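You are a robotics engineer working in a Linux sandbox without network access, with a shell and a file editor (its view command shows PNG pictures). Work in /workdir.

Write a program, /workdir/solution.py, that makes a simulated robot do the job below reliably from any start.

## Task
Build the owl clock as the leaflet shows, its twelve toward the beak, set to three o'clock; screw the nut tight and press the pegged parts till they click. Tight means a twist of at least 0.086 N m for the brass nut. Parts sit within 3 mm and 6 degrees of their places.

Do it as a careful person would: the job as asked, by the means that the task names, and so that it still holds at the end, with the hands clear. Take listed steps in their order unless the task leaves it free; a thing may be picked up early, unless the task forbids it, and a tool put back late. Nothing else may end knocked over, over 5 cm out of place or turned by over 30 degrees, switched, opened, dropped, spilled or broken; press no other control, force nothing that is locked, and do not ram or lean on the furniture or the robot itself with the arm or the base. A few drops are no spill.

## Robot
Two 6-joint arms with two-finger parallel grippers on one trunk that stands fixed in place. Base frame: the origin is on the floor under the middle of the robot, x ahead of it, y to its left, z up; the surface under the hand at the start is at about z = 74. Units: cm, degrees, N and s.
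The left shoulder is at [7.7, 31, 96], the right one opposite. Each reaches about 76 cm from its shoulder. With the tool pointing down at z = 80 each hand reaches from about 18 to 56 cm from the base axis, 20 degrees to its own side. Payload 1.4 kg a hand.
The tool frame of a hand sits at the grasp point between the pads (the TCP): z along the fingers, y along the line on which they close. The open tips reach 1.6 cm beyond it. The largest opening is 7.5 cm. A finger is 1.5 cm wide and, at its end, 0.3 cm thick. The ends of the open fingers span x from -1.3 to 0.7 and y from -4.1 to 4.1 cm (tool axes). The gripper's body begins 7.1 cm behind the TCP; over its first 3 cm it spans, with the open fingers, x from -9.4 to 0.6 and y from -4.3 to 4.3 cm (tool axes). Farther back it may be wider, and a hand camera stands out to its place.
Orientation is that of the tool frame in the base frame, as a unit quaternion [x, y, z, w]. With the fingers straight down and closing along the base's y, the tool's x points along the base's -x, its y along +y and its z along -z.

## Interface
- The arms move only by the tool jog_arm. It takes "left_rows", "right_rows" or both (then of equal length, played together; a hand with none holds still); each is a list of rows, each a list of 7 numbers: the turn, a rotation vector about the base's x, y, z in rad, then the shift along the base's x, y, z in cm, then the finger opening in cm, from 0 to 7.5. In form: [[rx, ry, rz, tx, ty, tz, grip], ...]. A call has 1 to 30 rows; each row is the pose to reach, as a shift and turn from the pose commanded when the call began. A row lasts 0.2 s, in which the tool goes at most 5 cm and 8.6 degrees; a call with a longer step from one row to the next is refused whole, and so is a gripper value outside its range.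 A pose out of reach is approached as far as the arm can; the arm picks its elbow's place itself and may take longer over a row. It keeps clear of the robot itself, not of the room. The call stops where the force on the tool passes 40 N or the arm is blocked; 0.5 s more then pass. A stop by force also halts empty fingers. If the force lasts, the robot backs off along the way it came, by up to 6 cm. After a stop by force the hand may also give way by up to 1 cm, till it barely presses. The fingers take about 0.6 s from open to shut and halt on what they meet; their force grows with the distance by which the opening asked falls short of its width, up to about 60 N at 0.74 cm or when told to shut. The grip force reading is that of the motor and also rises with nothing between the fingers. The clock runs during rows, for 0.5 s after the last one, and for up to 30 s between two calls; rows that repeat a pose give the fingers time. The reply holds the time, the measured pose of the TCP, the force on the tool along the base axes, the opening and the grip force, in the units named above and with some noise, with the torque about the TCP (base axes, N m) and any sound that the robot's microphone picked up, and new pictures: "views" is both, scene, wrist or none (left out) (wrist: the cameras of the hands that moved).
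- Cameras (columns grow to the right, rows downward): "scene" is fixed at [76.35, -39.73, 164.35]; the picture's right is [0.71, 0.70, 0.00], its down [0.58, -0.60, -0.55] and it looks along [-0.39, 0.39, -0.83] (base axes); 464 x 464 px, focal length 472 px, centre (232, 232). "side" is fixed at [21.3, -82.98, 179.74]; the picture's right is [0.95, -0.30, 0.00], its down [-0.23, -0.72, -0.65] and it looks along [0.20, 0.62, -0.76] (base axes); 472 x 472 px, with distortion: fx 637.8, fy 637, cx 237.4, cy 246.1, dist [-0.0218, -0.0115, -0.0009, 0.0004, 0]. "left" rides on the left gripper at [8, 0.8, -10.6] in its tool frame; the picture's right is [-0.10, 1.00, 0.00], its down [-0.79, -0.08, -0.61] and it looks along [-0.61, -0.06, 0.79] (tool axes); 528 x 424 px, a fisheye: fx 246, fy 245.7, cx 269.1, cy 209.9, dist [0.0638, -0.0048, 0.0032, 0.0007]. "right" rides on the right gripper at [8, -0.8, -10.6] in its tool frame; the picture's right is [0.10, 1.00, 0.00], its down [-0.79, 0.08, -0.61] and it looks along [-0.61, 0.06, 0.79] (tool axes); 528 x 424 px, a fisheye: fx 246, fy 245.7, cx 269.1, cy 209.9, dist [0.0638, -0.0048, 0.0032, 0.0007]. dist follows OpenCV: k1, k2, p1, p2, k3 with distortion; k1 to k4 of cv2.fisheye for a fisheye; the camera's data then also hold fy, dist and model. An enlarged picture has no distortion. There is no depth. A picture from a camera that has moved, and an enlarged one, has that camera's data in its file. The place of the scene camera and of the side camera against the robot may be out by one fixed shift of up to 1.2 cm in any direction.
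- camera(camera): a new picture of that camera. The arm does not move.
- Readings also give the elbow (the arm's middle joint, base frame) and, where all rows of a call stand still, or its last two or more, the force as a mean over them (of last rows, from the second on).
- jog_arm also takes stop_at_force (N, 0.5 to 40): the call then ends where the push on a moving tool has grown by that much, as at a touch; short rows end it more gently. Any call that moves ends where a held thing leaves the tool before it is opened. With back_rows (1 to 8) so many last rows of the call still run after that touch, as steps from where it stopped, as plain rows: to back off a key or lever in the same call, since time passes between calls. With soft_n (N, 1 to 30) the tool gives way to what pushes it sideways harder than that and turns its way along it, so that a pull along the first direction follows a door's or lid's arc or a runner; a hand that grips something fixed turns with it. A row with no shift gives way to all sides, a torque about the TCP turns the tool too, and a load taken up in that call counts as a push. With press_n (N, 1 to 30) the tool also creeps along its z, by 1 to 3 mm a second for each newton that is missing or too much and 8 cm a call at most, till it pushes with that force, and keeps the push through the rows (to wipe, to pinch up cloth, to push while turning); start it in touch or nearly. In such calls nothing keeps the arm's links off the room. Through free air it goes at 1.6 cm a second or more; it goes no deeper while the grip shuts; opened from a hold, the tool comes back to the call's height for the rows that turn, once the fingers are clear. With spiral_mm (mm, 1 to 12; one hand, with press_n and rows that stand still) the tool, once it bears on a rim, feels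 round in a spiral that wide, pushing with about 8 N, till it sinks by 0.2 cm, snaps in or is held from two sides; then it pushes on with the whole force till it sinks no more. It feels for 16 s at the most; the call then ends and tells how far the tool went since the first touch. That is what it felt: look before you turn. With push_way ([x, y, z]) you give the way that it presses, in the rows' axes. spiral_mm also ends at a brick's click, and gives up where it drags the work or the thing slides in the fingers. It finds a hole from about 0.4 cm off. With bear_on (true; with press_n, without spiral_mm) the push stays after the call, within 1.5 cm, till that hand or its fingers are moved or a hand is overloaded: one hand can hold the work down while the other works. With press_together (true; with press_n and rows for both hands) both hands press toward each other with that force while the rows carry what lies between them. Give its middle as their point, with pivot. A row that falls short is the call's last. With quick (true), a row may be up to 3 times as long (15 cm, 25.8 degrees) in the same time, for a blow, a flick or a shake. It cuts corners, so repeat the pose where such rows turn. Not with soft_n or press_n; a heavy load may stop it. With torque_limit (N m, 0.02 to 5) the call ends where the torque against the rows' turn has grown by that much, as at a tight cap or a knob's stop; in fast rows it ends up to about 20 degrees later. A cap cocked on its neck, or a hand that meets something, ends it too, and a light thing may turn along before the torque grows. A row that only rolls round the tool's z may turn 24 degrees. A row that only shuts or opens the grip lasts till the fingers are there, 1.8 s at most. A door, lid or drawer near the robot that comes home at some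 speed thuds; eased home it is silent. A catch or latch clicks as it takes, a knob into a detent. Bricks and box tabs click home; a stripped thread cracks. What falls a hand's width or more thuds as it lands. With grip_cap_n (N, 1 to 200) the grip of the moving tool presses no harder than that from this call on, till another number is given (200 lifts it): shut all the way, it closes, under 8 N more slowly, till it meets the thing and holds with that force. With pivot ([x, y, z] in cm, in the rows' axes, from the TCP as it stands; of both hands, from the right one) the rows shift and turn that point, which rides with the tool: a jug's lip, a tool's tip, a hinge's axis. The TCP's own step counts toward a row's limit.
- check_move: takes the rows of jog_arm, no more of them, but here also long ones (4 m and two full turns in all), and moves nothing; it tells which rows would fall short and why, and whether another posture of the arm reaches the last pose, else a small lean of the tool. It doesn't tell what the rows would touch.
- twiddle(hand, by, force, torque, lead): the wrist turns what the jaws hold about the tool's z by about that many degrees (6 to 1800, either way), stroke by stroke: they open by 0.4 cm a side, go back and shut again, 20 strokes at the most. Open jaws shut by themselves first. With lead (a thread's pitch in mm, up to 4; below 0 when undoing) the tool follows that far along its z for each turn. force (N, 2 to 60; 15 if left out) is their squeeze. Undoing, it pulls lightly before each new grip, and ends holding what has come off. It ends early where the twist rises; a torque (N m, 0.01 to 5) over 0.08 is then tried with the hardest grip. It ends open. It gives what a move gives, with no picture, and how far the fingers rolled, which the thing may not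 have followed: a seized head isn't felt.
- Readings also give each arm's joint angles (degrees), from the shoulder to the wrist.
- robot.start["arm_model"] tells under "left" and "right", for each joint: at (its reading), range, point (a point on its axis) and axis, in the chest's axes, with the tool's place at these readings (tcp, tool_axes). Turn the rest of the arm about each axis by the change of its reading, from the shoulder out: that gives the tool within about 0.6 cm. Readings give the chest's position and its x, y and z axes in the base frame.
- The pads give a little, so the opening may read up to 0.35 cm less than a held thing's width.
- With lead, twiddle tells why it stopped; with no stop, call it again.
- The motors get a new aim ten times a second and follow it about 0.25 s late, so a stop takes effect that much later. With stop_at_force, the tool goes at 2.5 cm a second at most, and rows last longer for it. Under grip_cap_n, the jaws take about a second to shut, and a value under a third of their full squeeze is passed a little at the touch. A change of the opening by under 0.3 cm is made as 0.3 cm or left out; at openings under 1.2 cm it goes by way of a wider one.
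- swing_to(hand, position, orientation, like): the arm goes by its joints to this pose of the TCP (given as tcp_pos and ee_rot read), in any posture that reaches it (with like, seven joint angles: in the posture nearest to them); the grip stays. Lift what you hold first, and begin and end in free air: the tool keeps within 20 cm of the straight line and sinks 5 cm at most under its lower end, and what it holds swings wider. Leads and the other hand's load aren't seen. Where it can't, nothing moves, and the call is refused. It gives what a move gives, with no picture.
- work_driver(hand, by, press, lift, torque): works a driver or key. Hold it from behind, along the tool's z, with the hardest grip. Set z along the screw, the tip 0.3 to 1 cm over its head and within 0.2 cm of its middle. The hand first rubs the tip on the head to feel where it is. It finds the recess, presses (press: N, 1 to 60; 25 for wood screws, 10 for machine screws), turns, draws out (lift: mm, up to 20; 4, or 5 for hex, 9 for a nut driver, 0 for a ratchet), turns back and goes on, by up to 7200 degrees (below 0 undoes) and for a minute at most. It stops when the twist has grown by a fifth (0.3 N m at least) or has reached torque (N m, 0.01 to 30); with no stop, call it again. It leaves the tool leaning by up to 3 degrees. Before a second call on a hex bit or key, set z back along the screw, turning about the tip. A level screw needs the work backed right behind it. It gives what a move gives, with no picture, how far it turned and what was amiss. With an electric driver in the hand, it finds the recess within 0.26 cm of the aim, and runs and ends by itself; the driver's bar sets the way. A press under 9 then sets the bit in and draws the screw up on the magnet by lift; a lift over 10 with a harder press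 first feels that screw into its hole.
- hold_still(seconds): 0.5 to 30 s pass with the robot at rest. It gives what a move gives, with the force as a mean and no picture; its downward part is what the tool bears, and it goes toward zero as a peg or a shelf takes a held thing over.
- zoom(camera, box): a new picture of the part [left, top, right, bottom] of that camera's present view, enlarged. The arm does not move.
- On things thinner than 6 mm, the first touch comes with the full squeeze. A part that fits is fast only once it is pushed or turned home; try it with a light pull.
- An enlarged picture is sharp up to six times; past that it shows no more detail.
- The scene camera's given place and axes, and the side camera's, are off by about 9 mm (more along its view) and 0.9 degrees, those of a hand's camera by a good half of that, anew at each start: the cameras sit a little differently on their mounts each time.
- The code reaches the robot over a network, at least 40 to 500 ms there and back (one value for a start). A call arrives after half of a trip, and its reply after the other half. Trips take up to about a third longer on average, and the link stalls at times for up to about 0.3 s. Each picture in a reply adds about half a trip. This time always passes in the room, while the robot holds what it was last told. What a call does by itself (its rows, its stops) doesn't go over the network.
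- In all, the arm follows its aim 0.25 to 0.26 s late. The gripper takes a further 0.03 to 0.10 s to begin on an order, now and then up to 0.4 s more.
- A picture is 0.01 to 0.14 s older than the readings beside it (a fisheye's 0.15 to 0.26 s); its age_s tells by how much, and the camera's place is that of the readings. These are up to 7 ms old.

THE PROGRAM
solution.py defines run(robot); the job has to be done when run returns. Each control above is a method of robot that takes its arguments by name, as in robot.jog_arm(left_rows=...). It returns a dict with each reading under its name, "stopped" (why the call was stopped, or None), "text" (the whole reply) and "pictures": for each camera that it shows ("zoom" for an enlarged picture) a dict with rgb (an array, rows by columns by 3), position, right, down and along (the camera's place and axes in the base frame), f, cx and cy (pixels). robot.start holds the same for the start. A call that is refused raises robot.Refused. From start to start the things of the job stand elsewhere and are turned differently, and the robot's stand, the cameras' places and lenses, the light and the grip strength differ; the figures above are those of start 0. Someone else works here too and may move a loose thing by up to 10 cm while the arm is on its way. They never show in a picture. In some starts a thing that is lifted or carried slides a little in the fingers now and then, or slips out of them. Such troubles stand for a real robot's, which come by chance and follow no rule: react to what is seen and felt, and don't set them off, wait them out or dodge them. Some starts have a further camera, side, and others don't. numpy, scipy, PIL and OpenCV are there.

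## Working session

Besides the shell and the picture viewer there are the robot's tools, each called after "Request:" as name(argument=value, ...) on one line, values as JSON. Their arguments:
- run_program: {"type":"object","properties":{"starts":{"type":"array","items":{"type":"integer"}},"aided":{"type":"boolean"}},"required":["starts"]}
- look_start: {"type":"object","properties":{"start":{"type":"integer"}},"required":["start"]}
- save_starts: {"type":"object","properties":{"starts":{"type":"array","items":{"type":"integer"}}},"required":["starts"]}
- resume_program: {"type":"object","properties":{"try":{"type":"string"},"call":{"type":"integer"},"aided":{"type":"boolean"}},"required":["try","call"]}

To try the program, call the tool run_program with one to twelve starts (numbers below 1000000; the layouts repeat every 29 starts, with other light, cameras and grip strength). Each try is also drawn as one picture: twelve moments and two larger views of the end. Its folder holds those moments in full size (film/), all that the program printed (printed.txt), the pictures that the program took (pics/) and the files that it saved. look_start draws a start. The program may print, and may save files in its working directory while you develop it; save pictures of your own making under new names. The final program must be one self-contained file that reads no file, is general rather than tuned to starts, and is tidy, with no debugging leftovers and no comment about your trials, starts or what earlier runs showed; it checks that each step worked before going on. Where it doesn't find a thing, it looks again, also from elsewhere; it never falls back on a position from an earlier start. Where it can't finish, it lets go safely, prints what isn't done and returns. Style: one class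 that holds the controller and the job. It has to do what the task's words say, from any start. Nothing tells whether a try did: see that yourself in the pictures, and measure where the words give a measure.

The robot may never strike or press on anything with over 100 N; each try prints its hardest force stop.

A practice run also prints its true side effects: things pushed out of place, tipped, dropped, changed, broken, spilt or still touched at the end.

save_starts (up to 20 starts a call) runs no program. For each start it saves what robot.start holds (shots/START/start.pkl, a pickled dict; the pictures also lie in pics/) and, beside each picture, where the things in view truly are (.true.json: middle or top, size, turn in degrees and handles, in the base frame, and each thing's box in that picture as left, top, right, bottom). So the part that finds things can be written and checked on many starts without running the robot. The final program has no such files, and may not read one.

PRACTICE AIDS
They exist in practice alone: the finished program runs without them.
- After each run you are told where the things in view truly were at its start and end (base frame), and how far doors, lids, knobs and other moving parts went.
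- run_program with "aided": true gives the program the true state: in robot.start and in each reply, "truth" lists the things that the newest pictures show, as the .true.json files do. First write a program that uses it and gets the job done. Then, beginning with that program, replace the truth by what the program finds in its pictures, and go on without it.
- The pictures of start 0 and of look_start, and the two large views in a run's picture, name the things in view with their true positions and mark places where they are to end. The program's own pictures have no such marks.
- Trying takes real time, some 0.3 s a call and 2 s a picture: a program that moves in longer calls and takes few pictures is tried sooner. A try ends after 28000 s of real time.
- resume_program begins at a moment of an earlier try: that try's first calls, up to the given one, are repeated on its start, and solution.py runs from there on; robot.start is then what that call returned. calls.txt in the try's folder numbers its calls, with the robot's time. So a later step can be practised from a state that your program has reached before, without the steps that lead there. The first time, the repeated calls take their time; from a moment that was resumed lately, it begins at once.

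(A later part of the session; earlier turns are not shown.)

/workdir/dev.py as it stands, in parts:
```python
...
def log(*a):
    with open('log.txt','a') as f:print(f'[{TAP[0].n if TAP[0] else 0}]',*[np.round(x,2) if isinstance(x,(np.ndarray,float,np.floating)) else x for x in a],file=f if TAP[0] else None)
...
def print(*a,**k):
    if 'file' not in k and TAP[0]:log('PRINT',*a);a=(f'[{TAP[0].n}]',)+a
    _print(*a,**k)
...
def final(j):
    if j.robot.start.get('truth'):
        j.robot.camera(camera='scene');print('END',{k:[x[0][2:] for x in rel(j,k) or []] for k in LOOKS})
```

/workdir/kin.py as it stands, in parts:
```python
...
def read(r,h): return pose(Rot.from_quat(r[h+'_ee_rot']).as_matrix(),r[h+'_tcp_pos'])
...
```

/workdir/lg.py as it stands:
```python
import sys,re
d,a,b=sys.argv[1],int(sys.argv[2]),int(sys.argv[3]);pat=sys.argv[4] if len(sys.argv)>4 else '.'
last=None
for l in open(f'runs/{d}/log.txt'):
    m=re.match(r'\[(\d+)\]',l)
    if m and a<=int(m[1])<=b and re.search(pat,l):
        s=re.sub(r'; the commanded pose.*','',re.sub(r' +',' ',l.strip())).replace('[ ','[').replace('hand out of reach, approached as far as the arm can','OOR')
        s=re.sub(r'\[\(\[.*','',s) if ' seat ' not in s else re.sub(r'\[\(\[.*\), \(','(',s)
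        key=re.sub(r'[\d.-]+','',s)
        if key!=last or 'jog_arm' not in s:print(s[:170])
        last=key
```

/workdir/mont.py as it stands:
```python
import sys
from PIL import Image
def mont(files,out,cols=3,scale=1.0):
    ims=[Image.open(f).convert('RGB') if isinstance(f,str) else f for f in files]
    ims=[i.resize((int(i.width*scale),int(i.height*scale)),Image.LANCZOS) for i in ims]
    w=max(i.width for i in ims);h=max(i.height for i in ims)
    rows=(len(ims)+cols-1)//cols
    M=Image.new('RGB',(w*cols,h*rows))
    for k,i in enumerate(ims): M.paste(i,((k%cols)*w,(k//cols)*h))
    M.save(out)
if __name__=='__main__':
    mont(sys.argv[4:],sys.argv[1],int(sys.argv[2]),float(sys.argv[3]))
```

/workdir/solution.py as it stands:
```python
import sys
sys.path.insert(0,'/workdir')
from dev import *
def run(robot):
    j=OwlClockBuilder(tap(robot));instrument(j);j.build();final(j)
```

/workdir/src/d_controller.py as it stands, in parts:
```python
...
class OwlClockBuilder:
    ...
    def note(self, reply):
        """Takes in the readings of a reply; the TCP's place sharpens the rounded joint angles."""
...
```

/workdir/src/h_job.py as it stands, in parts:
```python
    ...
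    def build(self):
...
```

```bash
cd /workdir
cat > build.py <<'EOF'
"""build.py: src/*.py -> final.py without log()/note() statements; reports unused and unknown names, long lines"""
import ast,glob,builtins,symtable,re
s=''.join(open(f).read() for f in sorted(glob.glob('/workdir/src/*.py')));L=s.splitlines(True);drop=set()
for n in ast.walk(ast.parse(s)):
    if isinstance(n,ast.Expr) and isinstance(n.value,ast.Call) and isinstance(n.value.func,ast.Name) and n.value.func.id in('log','note'):
        drop|=set(range(n.lineno-1,n.end_lineno))
s=''.join(l for i,l in enumerate(L) if i not in drop).rstrip('\n')+'\n'
open('/workdir/final.py','w').write(s);T=ast.parse(s)
ns={};exec(compile(s,'final','exec'),ns)
loads={n.id for n in ast.walk(T) if isinstance(n,ast.Name) and isinstance(n.ctx,ast.Load)};attrs={n.attr for n in ast.walk(T) if isinstance(n,ast.Attribute) and isinstance(n.ctx,ast.Load)}
print('unused globals',[k for k in ns if k not in loads and k not in('__builtins__','__doc__','run')])
def walk(t):
    for y in t.get_symbols():
        if y.is_global() and y.is_referenced() and y.get_name() not in ns and not hasattr(builtins,y.get_name()):print('UNKNOWN',t.get_name(),y.get_name())
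    for c in t.get_children():walk(c)
walk(symtable.symtable(s,'final','exec'))
C=ns['OwlClockBuilder']
for f in ast.walk(T):
    if isinstance(f,ast.FunctionDef):
        if f.name in vars(C) and f.name not in attrs and f.name!='__init__':print('unused method',f.name)
        ld={n.id for n in ast.walk(f) if isinstance(n,ast.Name) and isinstance(n.ctx,ast.Load)}
        st={n.id for n in ast.walk(f) if isinstance(n,ast.Name) and isinstance(n.ctx,ast.Store)}|{a.arg for a in f.args.args}
        if st-ld-{'_'}:print('unused in',f.name,st-ld-{'_'})
own={n.attr for n in ast.walk(T) if isinstance(n,ast.Attribute) and isinstance(n.value,ast.Name) and n.value.id=='self' and isinstance(n.ctx,ast.Store)}
for n in ast.walk(T):
    if isinstance(n,ast.Attribute) and isinstance(n.value,ast.Name) and n.value.id=='self' and n.attr not in own and not hasattr(C,n.attr):print('NO ATTRIBUTE',n.attr,n.lineno)
print('lines',s.count('\n'),'long',[(i+1,len(l)) for i,l in enumerate(s.splitlines()) if len(l)>120])
EOF
python3 build.py; for s in 11 0 5 8; do echo == $s; python3 lg.py 030_start$s 78 2000 'PRINT|SLID|OOR|stopped|blob' | cut -c1-200; done
```

```text
unused globals ['rays']
UNKNOWN top x
UNKNOWN top kind
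UNKNOWN top way
UNKNOWN top lean
UNKNOWN top body
UNKNOWN take six
unused in hand_screens {'self'}
unused in overviews {'self'}
unused in take {'at'}
unused in pick {'fit'}
unused in look_at_work {'fits'}
unused in thread_on {'depth', 'attempt'}
lines 2019 long [(500, 121), (598, 131), (613, 124), (1016, 123), (1046, 121), (1146, 121), (1319, 125), (1371, 129), (1452, 122), (1463, 134), (1787, 121), (1863, 127)]
== 11
[317] PRINT Setback: the eye has slid in the fingers.
[527] SLID face [-0.02 -0.06 0.06 -3.08 -0.22 0.33] 0.42 0.96
[527] PRINT Setback: the face has not gone onto its peg.
[529] SLID face [0.02 0.03 -0.1 1.75 0.08 -0.26] 0.0 0.98
[566] jog_arm stopped in row 5 (left hand): the held thing left the tool
[566] PRINT Setback: the nut has left the fingers.
[570] blob [31.89 21.32] 4.8 True nut 0.47 True [32.06 21.25 73.69 0.22 0.09 0. ]
[571] blob [25.46 33.75] 5.2 True beak 1.0 False [22.36 35.16 74.43 0.31 0.54 111.29]
[574] blob [32.02 21.4 ] 5.0 True nut 0.51 True [32.22 21.42 73.61 0.03 -0.13 0. ]
[577] blob [31.96 21.23] 4.9 True nut 0.47 True [32.08 21.13 73.7 0.02 -0.22 0. ]
[584] blob [31.9 21.43] 5.2 True nut 0.72 True [31.88 21.39 73.86 0.17 0.23 0. ]
[869] PRINT The owl clock is built.
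[871] PRINT END {'wing': [[1.2, 0.0], [1.2, 0.0]], 'foot': [[1.2, 0.0], [1.2, 0.0]], 'beak': [[1.2, 0.0]], 'eye': [[1.2, -168.0], [1.2, -129.0]], 'pupil': [[2.1, -56.0], 
== 0
[78] blob [63.93 26.04] 5.4 False hour 1.0 True [64.69 26.58 73.87 0.41 0.18 157. ]
[84] PRINT Setback: the wing has gone from under the hand.
[87] blob [47.02 -25.83] 28.9 True wing 1.0 True [47.11 -25.65 74.03 0.03 -0.07 -58.25]
[782] PRINT The owl clock is built.
[784] PRINT END {'wing': [[1.2, 0.0], [1.2, 0.0]], 'foot': [[1.2, -1.0], [1.2, -1.0]], 'beak': [[1.2, -1.0]], 'eye': [[1.2, 33.0], [1.2, -107.0]], 'pupil': [[2.1, -120.0]
== 5
[140] jog_arm stopped in row 6 (right hand): the held thing left the tool
[140] PRINT Setback: the wing has left the fingers.
[144] blob [63.23 -6.61] 29.0 True wing 0.98 True [62.85 -6.66 74.11 -0.3 -0.14 87.82]
[165] PRINT Setback: the wing lies a little elsewhere.
[256] PRINT Setback: the foot lies a little elsewhere.
[294] PRINT Setback: the beak lies a little elsewhere.
[345] PRINT Setback: the eye lies a little elsewhere.
[391] PRINT Setback: the eye lies a little elsewhere.
[425] PRINT Setback: the pupil lies a little elsewhere.
[568] jog_arm stopped in row 7 (left hand): the held thing left the tool
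[568] PRINT Setback: the face has left the fingers.
[572] blob [45.53 33.59] 43.4 True face 0.97 False [43.5 32.57 75.42 -13.75 -2.2 -74.08]
[866] PRINT The owl clock is built.
[868] PRINT END {'wing': [[1.2, 1.0], [1.2, 0.0]], 'foot': [[1.2, -1.0], [1.2, -1.0]], 'beak': [[1.2, -4.0]], 'eye': [[1.2, 51.0], [1.2, 49.0]], 'pupil': [[2.1, -141.0], 
== 8
[78] blob [64.83 49.06] 4.9 False hour 1.0 True [64.73 48.52 73.84 0.19 0.01 -41.73]
[79] blob [67.07 36.67] 144.4 False face 0.97 True [66.53 36.79 74.07 0.3 -0.15 -110.08]
[375] PRINT Setback: the pupil is not where it was.
[378] blob [48.19 -14.72] 6.6 True pupil 0.95 True [48.35 -14.62 73.86 -0.01 0.01 0. ]
[836] PRINT Setback: the minute does not find its peg.
[927] PRINT The owl clock is built.
[929] PRINT END {'wing': [[1.2, 0.0], [1.2, 0.0]], 'foot': [[1.2, 0.0], [1.2, 0.0]], 'beak': [[1.2, 0.0]], 'eye': [[1.2, 99.0], [1.2, -112.0]], 'pupil': [[2.1, 112.0], [2
```

```bash
cd /workdir && python3 lg.py 030_start5 78 345 'plan|PRINT|gripped|lifted|dip|seat|surprise|SURVEY' | cut -c1-175 | sed -n 1,70p; grep SURVEY runs/030_start*/log.txt | cut -c1-260
```

```text
[78] surprise wing 52.96 [0.95 0.17 -0.11 0.02 0.1 1.43]
[84] gripped at [0.13 -0.07 0.04 0.19 -0.03 0.15] gap 3.45 3.53
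[87] lifted [-0.01 -0.09 0.14 -0.13 0.21 -0.48] [0. -0.04 0.11 -0.12 -0.23 -0.45] 0.69
[94] plan wing left 8.0 0.09 [46.03 1.98 160.13] False
[101] gripped at [-0.12 -0.04 0.08 -0.08 0.13 0.27] gap 3.46 3.53
[104] lifted [-0.02 -0.01 0.14 0.28 0.25 -0.96] [-0.01 0.01 0.12 0.58 0.33 -0.95] 0.83
[113] dip wing 0 1 [-0.04 -0.04] -0.09 -0.0
[117] dip wing 1 0 [0.01 0.02] 0.57 0.57
[125] seat wing 0.5 [0. -0.02 0.02 -0.14 0.06 0.22] 0.08 [([8.76, 0.6, 1.2, 1.0], 0)]
[128] seat wing 0.94 [-0.02 -0.04 -0.01 -0. -0.18 0.32] 0.08 [([8.76, 0.6, 1.2, 1.0], 0)]
[128] plan wing right 39.0 4.7 [64.18 -6.66 92.92] [46. 2. 180.]
[136] gripped at [0.12 -0.04 -0.05 0.04 0.28 -0.17] gap 3.46 3.53
[139] lifted [0. -0.19 0.01 -0.32 -0.15 0.4 ] [0.01 -0.21 0.01 -0.52 0.14 0.48] 0.79
[140] PRINT Setback: the wing has left the fingers.
[143] surprise board 120.95 [-1.71 0.79 -0.1 0.01 -0.23 -1.37]
[144] plan wing right 45.0 5.05 [62.88 -6.63 87.8 ] [48. 4. 160.]
[151] gripped at [-0.09 0.09 0.05 -0.04 -0.07 0.27] gap 3.44 3.53
[154] lifted [-0.01 0.1 -0.05 0.1 0.25 -0.32] [-0. 0.07 -0.06 -0.17 0.48 -0.28] 0.79
[161] plan wing left 8.0 0.09 [48.14 4.06 159.66] False
[165] surprise wing 69.86 [-0.36 1.54 -0.05 -0.07 0.34 1.38]
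[165] PRINT Setback: the wing lies a little elsewhere.
[165] plan wing left 0.0 1.18 [47.93 2.51 161.05] False
[172] gripped at [-0.2 0.11 -0.07 -1.4 1.05 0.94] gap 3.46 3.53
[175] lifted [0.01 -0.13 0.12 1.33 -0.78 -0.09] [0.01 -0.12 0.11 1.31 -0.8 -0.13] 0.83
[177] surprise board 92.88 [1.74 -0.58 -0.06 -0.02 0.08 1.81]
[187] dip wing 0 2 [0.05 0.05] 0.74 0.74
[195] seat wing 0.43 [-0.03 0. 0.02 -0.32 0.04 0.11] 0.08 ([-8.83, 0.7, 1.2, 0.0], 0)]
[198] seat wing 0.92 [-0.02 0. -0.01 -0.11 -0.18 0.12] 0.08 ([-8.83, 0.7, 1.2, 0.0], 0)]
[198] plan foot right 16.0 1.21 [33.9 -27.9 113.59] False
[205] gripped at [0.04 0.15 -0. -0.53 0.41 0.29] gap 2.76 2.88
[208] lifted [-0.03 -0.03 -0.03 0.63 0.37 1.03] [-0.04 -0.03 -0.04 0.6 0.54 1.14] 0.95
[211] surprise board 134.05 [-1.74 0.38 -0.01 -0.06 0.14 -1.38]
[223] dip foot 0 3 [-0.03 -0.07] 0.36 0.84
[234] seat foot 1.0 [0.01 -0. 0.09 -0.23 -0.23 -0.6 ] 0.01 [([3.42, -8.14, 1.2, -1.0], 0)]
[234] plan foot right 0.0 3.22 [40.18 -16.38 -48.65] [36. -10. 40.]
[242] gripped at [0.04 0.22 0.09 -0.18 0.06 -0.18] gap 2.78 2.88
[245] lifted [-0. -0.02 0.1 -0.18 -0.07 -0.01] [-0. -0.01 0.1 0.53 -0.26 0.3 ] 0.99
[252] plan foot left 8.0 0.1 [35.98 -10.02 40.51] False
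[256] surprise foot 79.75 [-0.46 -1.26 0.04 -0.27 0.24 1.61]
[256] PRINT Setback: the foot lies a little elsewhere.
[256] plan foot left 8.0 1.06 [36.42 -11.21 42.13] False
[266] gripped at [0.24 0.04 0.06 -0.08 1.42 0.12] gap 2.78 2.88
[269] lifted [0.19 -0.02 0.12 -0.08 -1.36 -0.14] [0.19 -0.03 0.11 -0.19 -0.92 -0.32] 0.97
[272] surprise board 110.5 [1.15 -0.08 -0.06 -0.18 0.08 1.59]
[275] surprise board 45.45 [0.32 -0.08 0.04 0.1 -0.1 -0.13]
[284] dip foot 0 4 [-0. -0.01] 0.54 0.54
[292] seat foot 1.0 [-0.03 0.04 0.05 -0.32 0.08 0.46] 0.02 ([3.42, -8.14, 1.2, -1.0], 0)]
[292] plan beak left 8.0 1.89 [30.73 0.53 84.03] False
[294] surprise beak 88.23 [-1.36 -0.26 0.03 -0.18 0.32 1.21]
[294] PRINT Setback: the beak lies a little elsewhere.
[294] plan beak left 0.0 1.83 [30.81 -0.79 85.25] False
[303] gripped at [0.05 -0.07 0.12 -0.38 0.15 -0.01] gap 2.45 2.49
[306] lifted [-0.02 0.04 0.18 0.33 0.23 -0.67] [-0.01 0.03 0.19 -0.14 0.03 -0.51] 0.8
[314] dip beak 0 0 [-0.02 0.05] 0.75 0.75
[327] seat beak 1.0 [0.03 -0. -0.03 0.13 -0.32 -2.65] 0.3 [([0.06, 8.25, 1.3, -3.0], 0)]
[343] seat beak 1.0 [-0.04 0.03 -0.15 -0.43 -0.02 -1.17] 0.27 [([0.07, 8.25, 1.2, -4.0], 0)]
[343] plan eye left 8.0 0.09 [28.67 -11.51 -0. ] False
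[345] surprise eye 93.6 [0.31 -1.4 -0.04 -0.17 0.05 0.09]
[345] PRINT Setback: the eye lies a little elsewhere.
[345] plan eye left 8.0 0.09 [28.97 -12.9 0. ] False
runs/030_start0/log.txt:[78] SURVEY board:0.4/0 eye:0.5/0 beak:0.5/0 eye:0.5/0 wing:0.5/-0 foot:0.5/-0 wing:0.4/1 foot:0.5/0 pupil:0.5/0 pupil:0.4/0 movement:0.4/-1 face:0.4/1 nut:0.4/0 minute:0.5/1 cap:0.5/0 hour:0.6/0
runs/030_start11/log.txt:[76] SURVEY board:0.7/0 pupil:0.7/0 foot:0.7/-0 foot:0.7/-0 beak:0.7/1 wing:0.7/1 wing:0.7/-0 pupil:0.6/0 eye:0.6/0 hour:0.5/0 nut:0.6/0 movement:0.5/0 face:0.5/0 minute:0.5/0 cap:0.5/0 eye:0.7/0
runs/030_start5/log.txt:[76] SURVEY board:1.7/-0 eye:1.3/0 foot:1.4/0 foot:1.2/1 beak:1.3/1 pupil:1.1/0 pupil:1.2/0 eye:1.2/0 wing:1.1/1 wing:1.2/1 minute:1.9/-1 hour:1.8/-1 face:1.7/-0 nut:1.7/0 cap:1.7/0 movement:1.6/-0
runs/030_start8/log.txt:[79] SURVEY board:0.4/0 foot:0.5/-0 beak:0.5/-0 pupil:0.6/0 eye:0.5/0 foot:0.5/0 pupil:0.6/0 eye:0.6/0 wing:0.4/-0 wing:0.3/-0 nut:0.4/0 minute:0.4/-0 movement:0.5/-0 cap:0.5/0 hour:0.5/-0 face:0.4/0
```

```bash
cd /workdir && python3 lg.py 030_start8 735 900 'plan|PRINT|gripped|lifted|dip|seat|surprise|slid|push' | cut -c1-175; awk -F'[][]' '$2>=760 && $2<=800' runs/030_start8/notes.txt | grep look | cut -c1-150; python3 lg.py 030_start11 505 545 | cut -c1-170;  ls runs/030_start11/fits | grep -E '^(031[5-7]|0571|0570|0584)' | tr '\n' ' '
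```

```text
[737] dip hour 0 4 [-0.07 -0. ] 0.79 0.79
[738] slid [-0.06 -0.03 -0.08]
[740] push 5 [0.9 0.3 8.4] 79.83
[741] push 9 [-1.6 1.5 12.7] 79.68
[746] seat hour 0.72 [0.01 0. 0.01 0.15 -0.05 0.35] -0.01 [([-0.03, -0.08, 4.1, -90.0], 0)]
[746] plan minute left 8.0 3.09 [48.3 42.99 104.48] False
[753] gripped at [-0. 0.05 -0. -0.01 0.12 -0.04] gap 1.5 1.57
[756] lifted [0.05 0. 0.03 -0.26 -0.22 0.68] [0.07 0.01 0.02 0.29 -0.6 0.94] 0.97
[766] dip minute 0 1 [0. 0.] -0.01 0.02
[772] dip minute 1 1 [-0.05 -0.01] 0.04 0.06
[779] dip minute 2 2 [0.16 0.01] -0.01 0.02
[786] dip minute 3 2 [0.09 -0.04] -0.0 0.03
[791] dip minute 4 0 [-0.13 -0.01] 0.03 0.06
[798] dip minute 5 2 [0.05 0.04] -0.0 0.03
[805] dip minute 6 2 [-0.04 -0.11] -0.01 0.02
[810] dip minute 7 0 [-0.11 0.12] 0.02 0.05
[817] dip minute 8 2 [0.03 0.07] -0.0 0.02
[824] dip minute 9 2 [0.1 -0.11] 0.01 0.04
[831] dip minute 10 2 [-0.23 -0.03] 0.02 0.05
[836] dip minute 11 0 [0.23 0.06] 0.0 0.04
[836] PRINT Setback: the minute does not find its peg.
[843] plan minute left 8.0 3.09 [34.02 11.96 -0.51] False
[850] gripped at [0.14 -0.09 0.08 0.12 0.12 0.23] gap 1.44 1.57
[853] lifted [0.13 0.04 0.1 -0.08 -0.09 -1.54] [0.17 0.05 0.07 0.38 -0.27 -1.21] 0.99
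[862] dip minute 0 2 [-0.02 -0.01] 0.53 0.53
[863] slid [-0.05 -0.06 -0.16]
[865] push 5 [0.5 -0.7 8.2] 81.03
[866] push 9 [0.9 -0.4 13.1] 80.87
[871] seat minute 0.97 [-0.02 0.03 0.04 0.12 0.04 -0.39] 0.09 [([0.03, -0.13, 5.0, 0.0], 0)]
[871] plan cap left 8.0 0.09 [51.37 37.87 0. ] False
[879] gripped at [0.06 -0.08 0.06 -0.07 0.01 0.19] gap 1.21 1.29
[882] lifted [0.05 0. 0.09 0.05 -0.03 0.11] [0.03 0. 0.12 0.03 -0.06 0.11] 0.9
[895] dip cap 0 5 [0.03 0.04] -0.02 0.01
[760] look [0.89, 0.96] [ 0.02  0.   -0.03  0.63  0.02  0.27]
[763] look [0.9, 0.87] [ 0.02 -0.   -0.02  0.58  0.05  0.22]
[769] look [0.92, 0.89] [ 0.02  0.   -0.02  0.57  0.15  0.19]
[775] look [0.89, 0.91] [ 0.02  0.   -0.02  0.57  0.22  0.19]
[782] look [0.92, 0.93] [ 0.02  0.   -0.02  0.58  0.17  0.23]
[789] look [0.91, 0.94] [ 0.02  0.   -0.01  0.59  0.34  0.29]
[794] look [0.92, 0.92] [ 0.02  0.   -0.01  0.52 -0.17  0.2 ]
[510] gripped at [0.11 0.09 0.1 -0.09 0. -0.37] gap 0.51 0.6
[513] lifted [0.08 0.09 0.11 0.05 -0.09 -1.65] [0.08 0.09 0.12 -0.07 -0.07 -1.65] 0.99
[520] dip face 0 0 [-0.11 -0.1 ] 0.5 0.5
[521] slid [0.15 -0.04 -1.12]
[522] slid [0.15 -0. -1.06]
[523] slid [0.15 -0. -1.03]
[524] slid [0.13 0.01 -0.98]
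[525] slid [0.08 -0.08 -0.97]
[526] slid [0.1 -0.02 -0.94]
[527] SLID face [-0.02 -0.06 0.06 -3.08 -0.22 0.33] 0.42 0.96
[527] PRINT Setback: the face has not gone onto its peg.
[529] SLID face [0.02 0.03 -0.1 1.75 0.08 -0.26] 0.0 0.98
[534] plan face left 8.0 0.09 [44.21 25.91 0.41] False
[540] gripped at [-0.11 0.1 0.11 -0.12 0.1 -0.18] gap 0.61 0.6
[543] lifted [0.07 0.13 0.14 -0.07 -0.21 2.63] [0.07 0.13 0.14 0.07 -0.4 2.68] 0.98
0315_eye.jpg 0317_eye.jpg 0317_eye.pkl 0570_beak.jpg 0570_beak.pkl 0570_cap.jpg 0570_cap.pkl 0570_foot.jpg 0570_foot.pkl 0570_minute.jpg 0570_minute.pkl 0570_nut.jpg 0570_nut.pkl 0571_beak.jpg 0571_beak.pkl 0571_foot.jpg 0571_foot.pkl 0571_minute.jpg 0571_minute.pkl 0571_nut.jpg 0571_nut.pkl 0584_beak.jpg 0584_beak.pkl 0584_foot.jpg 0584_foot.pkl 0584_minute.jpg 0584_minute.pkl 0584_nut.jpg 
```

```bash
cd /workdir && python3 lg.py 030_start5 0 78 'surprise|sought|plan' | cut -c1-175; echo; for r in runs/02[78]_start* runs/030_start*; do echo -n "$r: "; awk -F'[][]' '$2<80 && /surprise board/{printf "%s ",$2}END{print ""}' $r/log.txt; done; python3 lg.py 030_start5 313 343 | cut -c1-150; cd runs/030_start11/fits; python3 ../../../mont.py /workdir/tmp/m.png 5 1 0315_eye.jpg 0317_eye.jpg 0570_nut.jpg 0584_nut.jpg 0571_beak.jpg ../../030_start8/fits/0763_minute.jpg ../../030_start8/fits/0763_shaft.jpg ../../030_start8/fits/0860_minute.jpg ../../030_start8/fits/0860_shaft.jpg  ../../030_start8/fits/0746_shaft.jpg
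```

```text
[12] board sought None [0. 0. 0. 0. 0. -0.]
[38] surprise board 318.71 [2. -0.58 0.5 0.44 0.54 1.52]
[76] plan wing left 32.0 4.12 [56.99 0.84 -105.18] [46. 2. 160.]
[78] surprise wing 52.96 [0.95 0.17 -0.11 0.02 0.1 1.43]

runs/027_start3: 
runs/027_start4: 
runs/027_start7: 
runs/027_start9: 
runs/028_start11: 
runs/028_start12: 
runs/028_start4: 
runs/028_start9: 
runs/030_start0: 
runs/030_start11: 
runs/030_start5: 38 
runs/030_start8: 
[314] dip beak 0 0 [-0.02 0.05] 0.75 0.75
[316] push 5 [-8.1 1.6 6.8] 76.8
[317] push 9 [-7.2 1.4 11.4] 76.7
[318] push 13 [-7.4 1.1 15.7] 76.63
[319] push 17 [-1.3 0.6 19.5] 76.59
[320] push 21 [-5.3 1.1 23.7] 76.53
[321] push 25 [-5.8 1.1 27.9] 76.49
[327] seat beak 1.0 [0.03 -0. -0.03 0.13 -0.32 -2.65] 0.3 [([0.06, 8.25, 1.3, -3.0], 0)]
[337] push 6 [0.8 -0.2 7.6] 77.97
[338] push 12 [0. -0.3 14.3] 77.82
[339] jog_arm None | heard: snap
[339] push 17 [-1.8 0.5 20. ] 77.67
[343] seat beak 1.0 [-0.04 0.03 -0.15 -0.43 -0.02 -1.17] 0.27 [([0.07, 8.25, 1.2, -4.0], 0)]
[343] DONE 4 beak 
[343] CHECKPOINT step4
[343] plan eye left 8.0 0.09 [28.67 -11.51 -0. ] FalseTraceback (most recent call last):
  File "/workdir/runs/030_start11/fits/../../../mont.py", line 12, in <module>
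    mont(sys.argv[4:],sys.argv[1],int(sys.argv[2]),float(sys.argv[3]))
    ~~~~^^^^^^^^^^^^^^^^^^^^^^^^^^^^^^^^^^^^^^^^^^^^^^^^^^^^^^^^^^^^^^
  File "/workdir/runs/030_start11/fits/../../../mont.py", line 4, in mont
    ims=[Image.open(f).convert('RGB') if isinstance(f,str) else f for f in files]
         ~~~~~~~~~~^^^
    fp = builtins.open(filename, "rb")
FileNotFoundError: [Errno 2] No such file or directory: '../../030_start8/fits/0860_minute.jpg'
```

View /workdir/tmp/m.png

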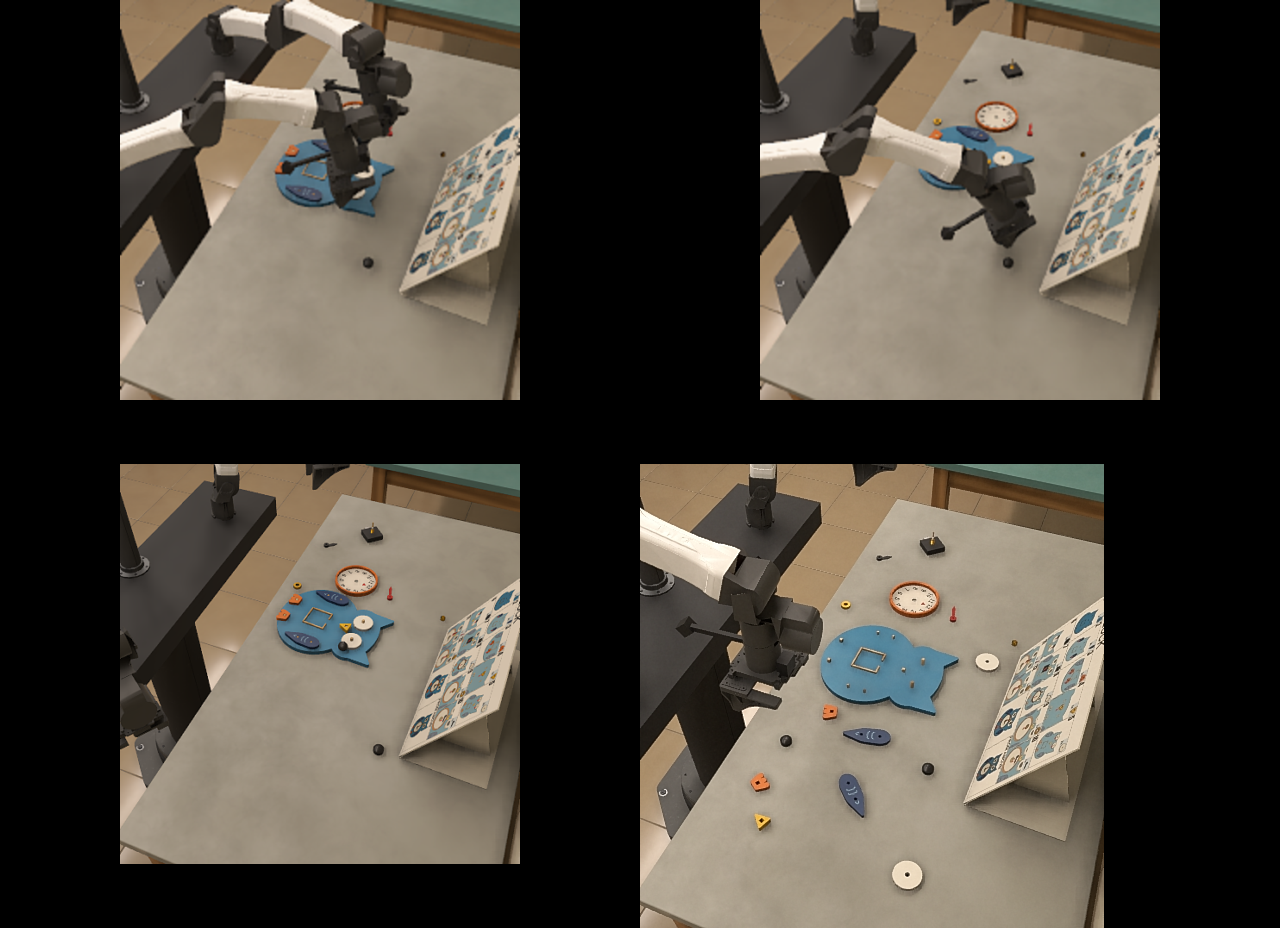

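```bash
cd /workdir && ls && wc -l src/*.py && cat build.py && cat dev.py && cat devsol.py
```

```text
__pycache__
build.py
dev.py
devsol.py
dips.py
ds.py
ed.py
exp.py
final.py
hov.py
kin.py
lay.py
lg.py
log.txt
m1.py
m10.py
m11.py
m12.py
m13.py
m14.py
m15.py
m2.py
m3.py
m4.py
m5.py
m6.py
m7.py
m8.py
m9.py
mont.py
pics
runs
same.py
shapes.py
shots
solution.py
src
start0
t1.py
t10.py
t11.py
t12.py
t2.py
t3.py
t4.py
t5.py
t5b.py
t6.py
t7.py
t8.py
t9.py
t9b.py
t9c.py
tmp
vis.py
   129 src/a_geometry.py
   130 src/b_models.py
   328 src/c_pictures.py
    75 src/c_task.py
   394 src/d_controller.py
   305 src/e_planning.py
   154 src/f_finding.py
   407 src/g_handling.py
   120 src/h_job.py
  2042 total
"""build.py: src/*.py -> final.py without log()/note() statements; reports unused and unknown names, long lines"""
import ast,glob,builtins,symtable,re
s=''.join(open(f).read() for f in sorted(glob.glob('/workdir/src/*.py')));L=s.splitlines(True);drop=set()
for n in ast.walk(ast.parse(s)):
    if isinstance(n,ast.Expr) and isinstance(n.value,ast.Call) and isinstance(n.value.func,ast.Name) and n.value.func.id in('log','note'):
        drop|=set(range(n.lineno-1,n.end_lineno))
s=''.join(l for i,l in enumerate(L) if i not in drop).rstrip('\n')+'\n'
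open('/workdir/final.py','w').write(s);T=ast.parse(s)
ns={};exec(compile(s,'final','exec'),ns)
loads={n.id for n in ast.walk(T) if isinstance(n,ast.Name) and isinstance(n.ctx,ast.Load)};attrs={n.attr for n in ast.walk(T) if isinstance(n,ast.Attribute) and isinstance(n.ctx,ast.Load)}
print('unused globals',[k for k in ns if k not in loads and k not in('__builtins__','__doc__','run')])
def walk(t):
    for y in t.get_symbols():
        if y.is_global() and y.is_referenced() and y.get_name() not in ns and not hasattr(builtins,y.get_name()):print('UNKNOWN',t.get_name(),y.get_name())
    for c in t.get_children():walk(c)
walk(symtable.symtable(s,'final','exec'))
C=ns['OwlClockBuilder']
for f in ast.walk(T):
    if isinstance(f,ast.FunctionDef):
        if f.name in vars(C) and f.name not in attrs and f.name!='__init__':print('unused method',f.name)
        ld={n.id for n in ast.walk(f) if isinstance(n,ast.Name) and isinstance(n.ctx,ast.Load)}
        st={n.id for n in ast.walk(f) if isinstance(n,ast.Name) and isinstance(n.ctx,ast.Store)}|{a.arg for a in f.args.args}
        if st-ld-{'_'}:print('unused in',f.name,st-ld-{'_'})
own={n.attr for n in ast.walk(T) if isinstance(n,ast.Attribute) and isinstance(n.value,ast.Name) and n.value.id=='self' and isinstance(n.ctx,ast.Store)}
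for n in ast.walk(T):
    if isinstance(n,ast.Attribute) and isinstance(n.value,ast.Name) and n.value.id=='self' and n.attr not in own and not hasattr(C,n.attr):print('NO ATTRIBUTE',n.attr,n.lineno)
print('lines',s.count('\n'),'long',[(i+1,len(l)) for i,l in enumerate(s.splitlines()) if len(l)>120])
"""development wrapper: concatenates src/*.py, logs calls and fits"""
import re,glob,os,pickle,sys,time
import numpy as np
from PIL import Image
np.set_printoptions(precision=3,suppress=True,linewidth=170)
def source(): return ''.join(open(f).read() for f in sorted(glob.glob('/workdir/src/*.py')))
import linecache
_s=source();linecache.cache['owl']=(len(_s),None,_s.splitlines(True),'owl')
exec(compile(_s,'owl','exec'),globals())
NAMES={'owl wing':'wing','owl foot':'foot','owl beak':'beak','eye disc':'eye','owl pupil':'pupil','clock movement':'movement','clock face':'face','brass nut':'nut','centre cap':'cap','hour hand':'hour','minute hand':'minute','owl board':'board'}
MID=dict(wing=-.8,foot=-.35,beak=-.5,movement=.7,hour=1.38,minute=2.17,board=3.95)
def truepose(t):
    k=NAMES[t['name']];return flat(t['centre'][0],t['centre'][1],t['foot_top_z'][0],(t['yaw']-(90 if k=='hour' else 0))*DEG)@flat(0,-MID.get(k,0))
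def six(T): return np.r_[T[:3,3],turn_of(T)/DEG].round(2)
def drawfit(picture,fit,crop=True,size=400):
    im=picture['rgb'].copy();u=project(picture,apply(fit.pose,fit.edges.points));k=1.
    if crop and len(u):
        c=(u.max(0)+u.min(0))/2;s=max(40,np.ptp(u,axis=0).max()/2*1.25+10);k=size/(2*s)
        im=cv2.warpAffine(im,np.array([[k,0,-(c[0]-s)*k+(k-1)/2],[0,k,-(c[1]-s)*k+(k-1)/2]]),(size,size),flags=cv2.INTER_CUBIC);u=(u-c+s)*k
    for p,g in zip(u,fit.good):cv2.circle(im,(int(p[0]),int(p[1])),1,(0,255,0) if g else (255,0,255),-1)
    return im
class Tap:
    """counts calls; keeps last truth"""
    def __init__(s,r):s._r=r;s.start=r.start;s.Refused=r.Refused;s.n=0;s.truth=r.start.get('truth');s.log=[]
    def __getattr__(s,name):
        def f(**k):
            r=getattr(s._r,name)(**k);s.n+=1
            if r.get('truth'):s.truth=r['truth']
            odd=[l for l in r.get('text','').splitlines() if not re.match(r'(time_s|(left|right)_[a-z_ ]+|stops so far|chest \w+):|(left|right) joints allow',l)]
            if name in('zoom','camera'):odd=[l for l in odd if 'heard' in l]
            if odd or r.get('stopped'):log('   ',name,r.get('stopped'),'|',' / '.join(odd)[:400])
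            s.log.append((name,k,{a:b for a,b in r.items() if a!='pictures'}))
            return r
        return f
    def __getstate__(s):return {}
    def __setstate__(s,d):pass
FITS=[None];SAVE=[True];TAP=[None]
_fit=fit_edges
def fit_edges(picture,model,*a,**k):
    f=_fit(picture,model,*a,**k);FITS[0]=f
    if SAVE[0] and TAP[0]:
        kind=next((n for n,m in MODELS.items() if m is model),'shaft' if model is SHAFT_ABOVE_FACE else next((n+'_seat' for n,m in MODELS.items() if m[0] is model[0]),'fingers'));os.makedirs('fits',exist_ok=True)
        Image.fromarray(drawfit(picture,f)).save(f'fits/{TAP[0].n:04d}_{kind}.jpg',quality=88)
        if f.score<.6:pickle.dump(({x:y for x,y in picture.items() if x!='smooth'},kind,a,k),open(f'fits/{TAP[0].n:04d}_{kind}.pkl','wb'))
    return f
def tap(robot):TAP[0]=Tap(robot);return TAP[0]
def checkpoint(job,name):
    d={k:v for k,v in vars(job).items() if k not in('robot','reply')};pickle.dump((d,job.robot.start,job.robot.n),open(name+'.pkl','wb'));log('CHECKPOINT',name)
def restore(cls,robot,path):
    d,start,n=pickle.load(open(path,'rb'));job=cls.__new__(cls);vars(job).update(d);job.robot=tap(robot);job.reply=robot.start;job.robot.start=start;job.robot.n=n
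    for t in job.things:t.model=SHAFT_ABOVE_FACE if t.kind=='movement' and job.named('face')[0].done else MODELS[t.kind]
    return job
def log(*a):
    with open('log.txt','a') as f:print(f'[{TAP[0].n if TAP[0] else 0}]',*[np.round(x,2) if isinstance(x,(np.ndarray,float,np.floating)) else x for x in a],file=f if TAP[0] else None)
def rel(j,kind):
    "true pose of the named things in the true board frame"
    T=[t for t in j.robot.truth or [] if t['name']=='owl board']
    if not T:return None
    B=inverse(truepose(T[0]));return [(six(B@truepose(t))[[0,1,2,5]].tolist(),t['tilt']) for t in j.robot.truth if NAMES[t['name']]==kind and np.linalg.norm((B@truepose(t))[:2,3])<13]
def force(j,arm):return np.array(j.reply.get(arm.hand+'_mean force') or j.reply[arm.hand+'_contact_force'])
UNITS=np.array([1,1,1,DEG,DEG,DEG])
def note(*a):
    with open('notes.txt','a') as f:print(f'[{TAP[0].n if TAP[0] else 0}]',*[np.round(x,2) if isinstance(x,(np.ndarray,float,np.floating)) else x for x in a],file=f)

_print=print
def print(*a,**k):
    if 'file' not in k and TAP[0]:log('PRINT',*a);a=(f'[{TAP[0].n}]',)+a
    _print(*a,**k)
def instrument(j):
    "checkpoints and comparisons with the truth"
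    C=OwlClockBuilder;install,survey=C.install,C.survey
    def s(j):
        survey(j);T=j.robot.start.get('truth')
        if T:
            out=[]
            for t in j.things:
                P=min((truepose(x) for x in T if NAMES[x['name']]==t.kind),key=lambda P:np.linalg.norm((P-j.place(t))[:2,3]),default=None)
                if P is not None:out.append(f"{t.kind}:{np.linalg.norm((P-j.place(t))[:2,3]):.1f}/{0 if t.kind in ROUND else wrap(yaw_of(P)-yaw_of(j.place(t)))/DEG:.0f}")
            log('SURVEY',*out)
        checkpoint(j,'survey')
    def i(j,job):
        n=next(k for k,x in enumerate(j.steps) if x is job)
        if job.part and job.part.done:return
        install(j,job);log('DONE',n,job.kind,rel(j,job.kind));checkpoint(j,f'step{n}')
    C.install,C.survey=i,s
def final(j):
    if j.robot.start.get('truth'):
        j.robot.camera(camera='scene');print('END',{k:[x[0][2:] for x in rel(j,k) or []] for k in LOOKS})
import sys
sys.path.insert(0,'/workdir')
from dev import *
def run(robot):
    j=OwlClockBuilder(tap(robot));instrument(j);j.build();final(j)
```

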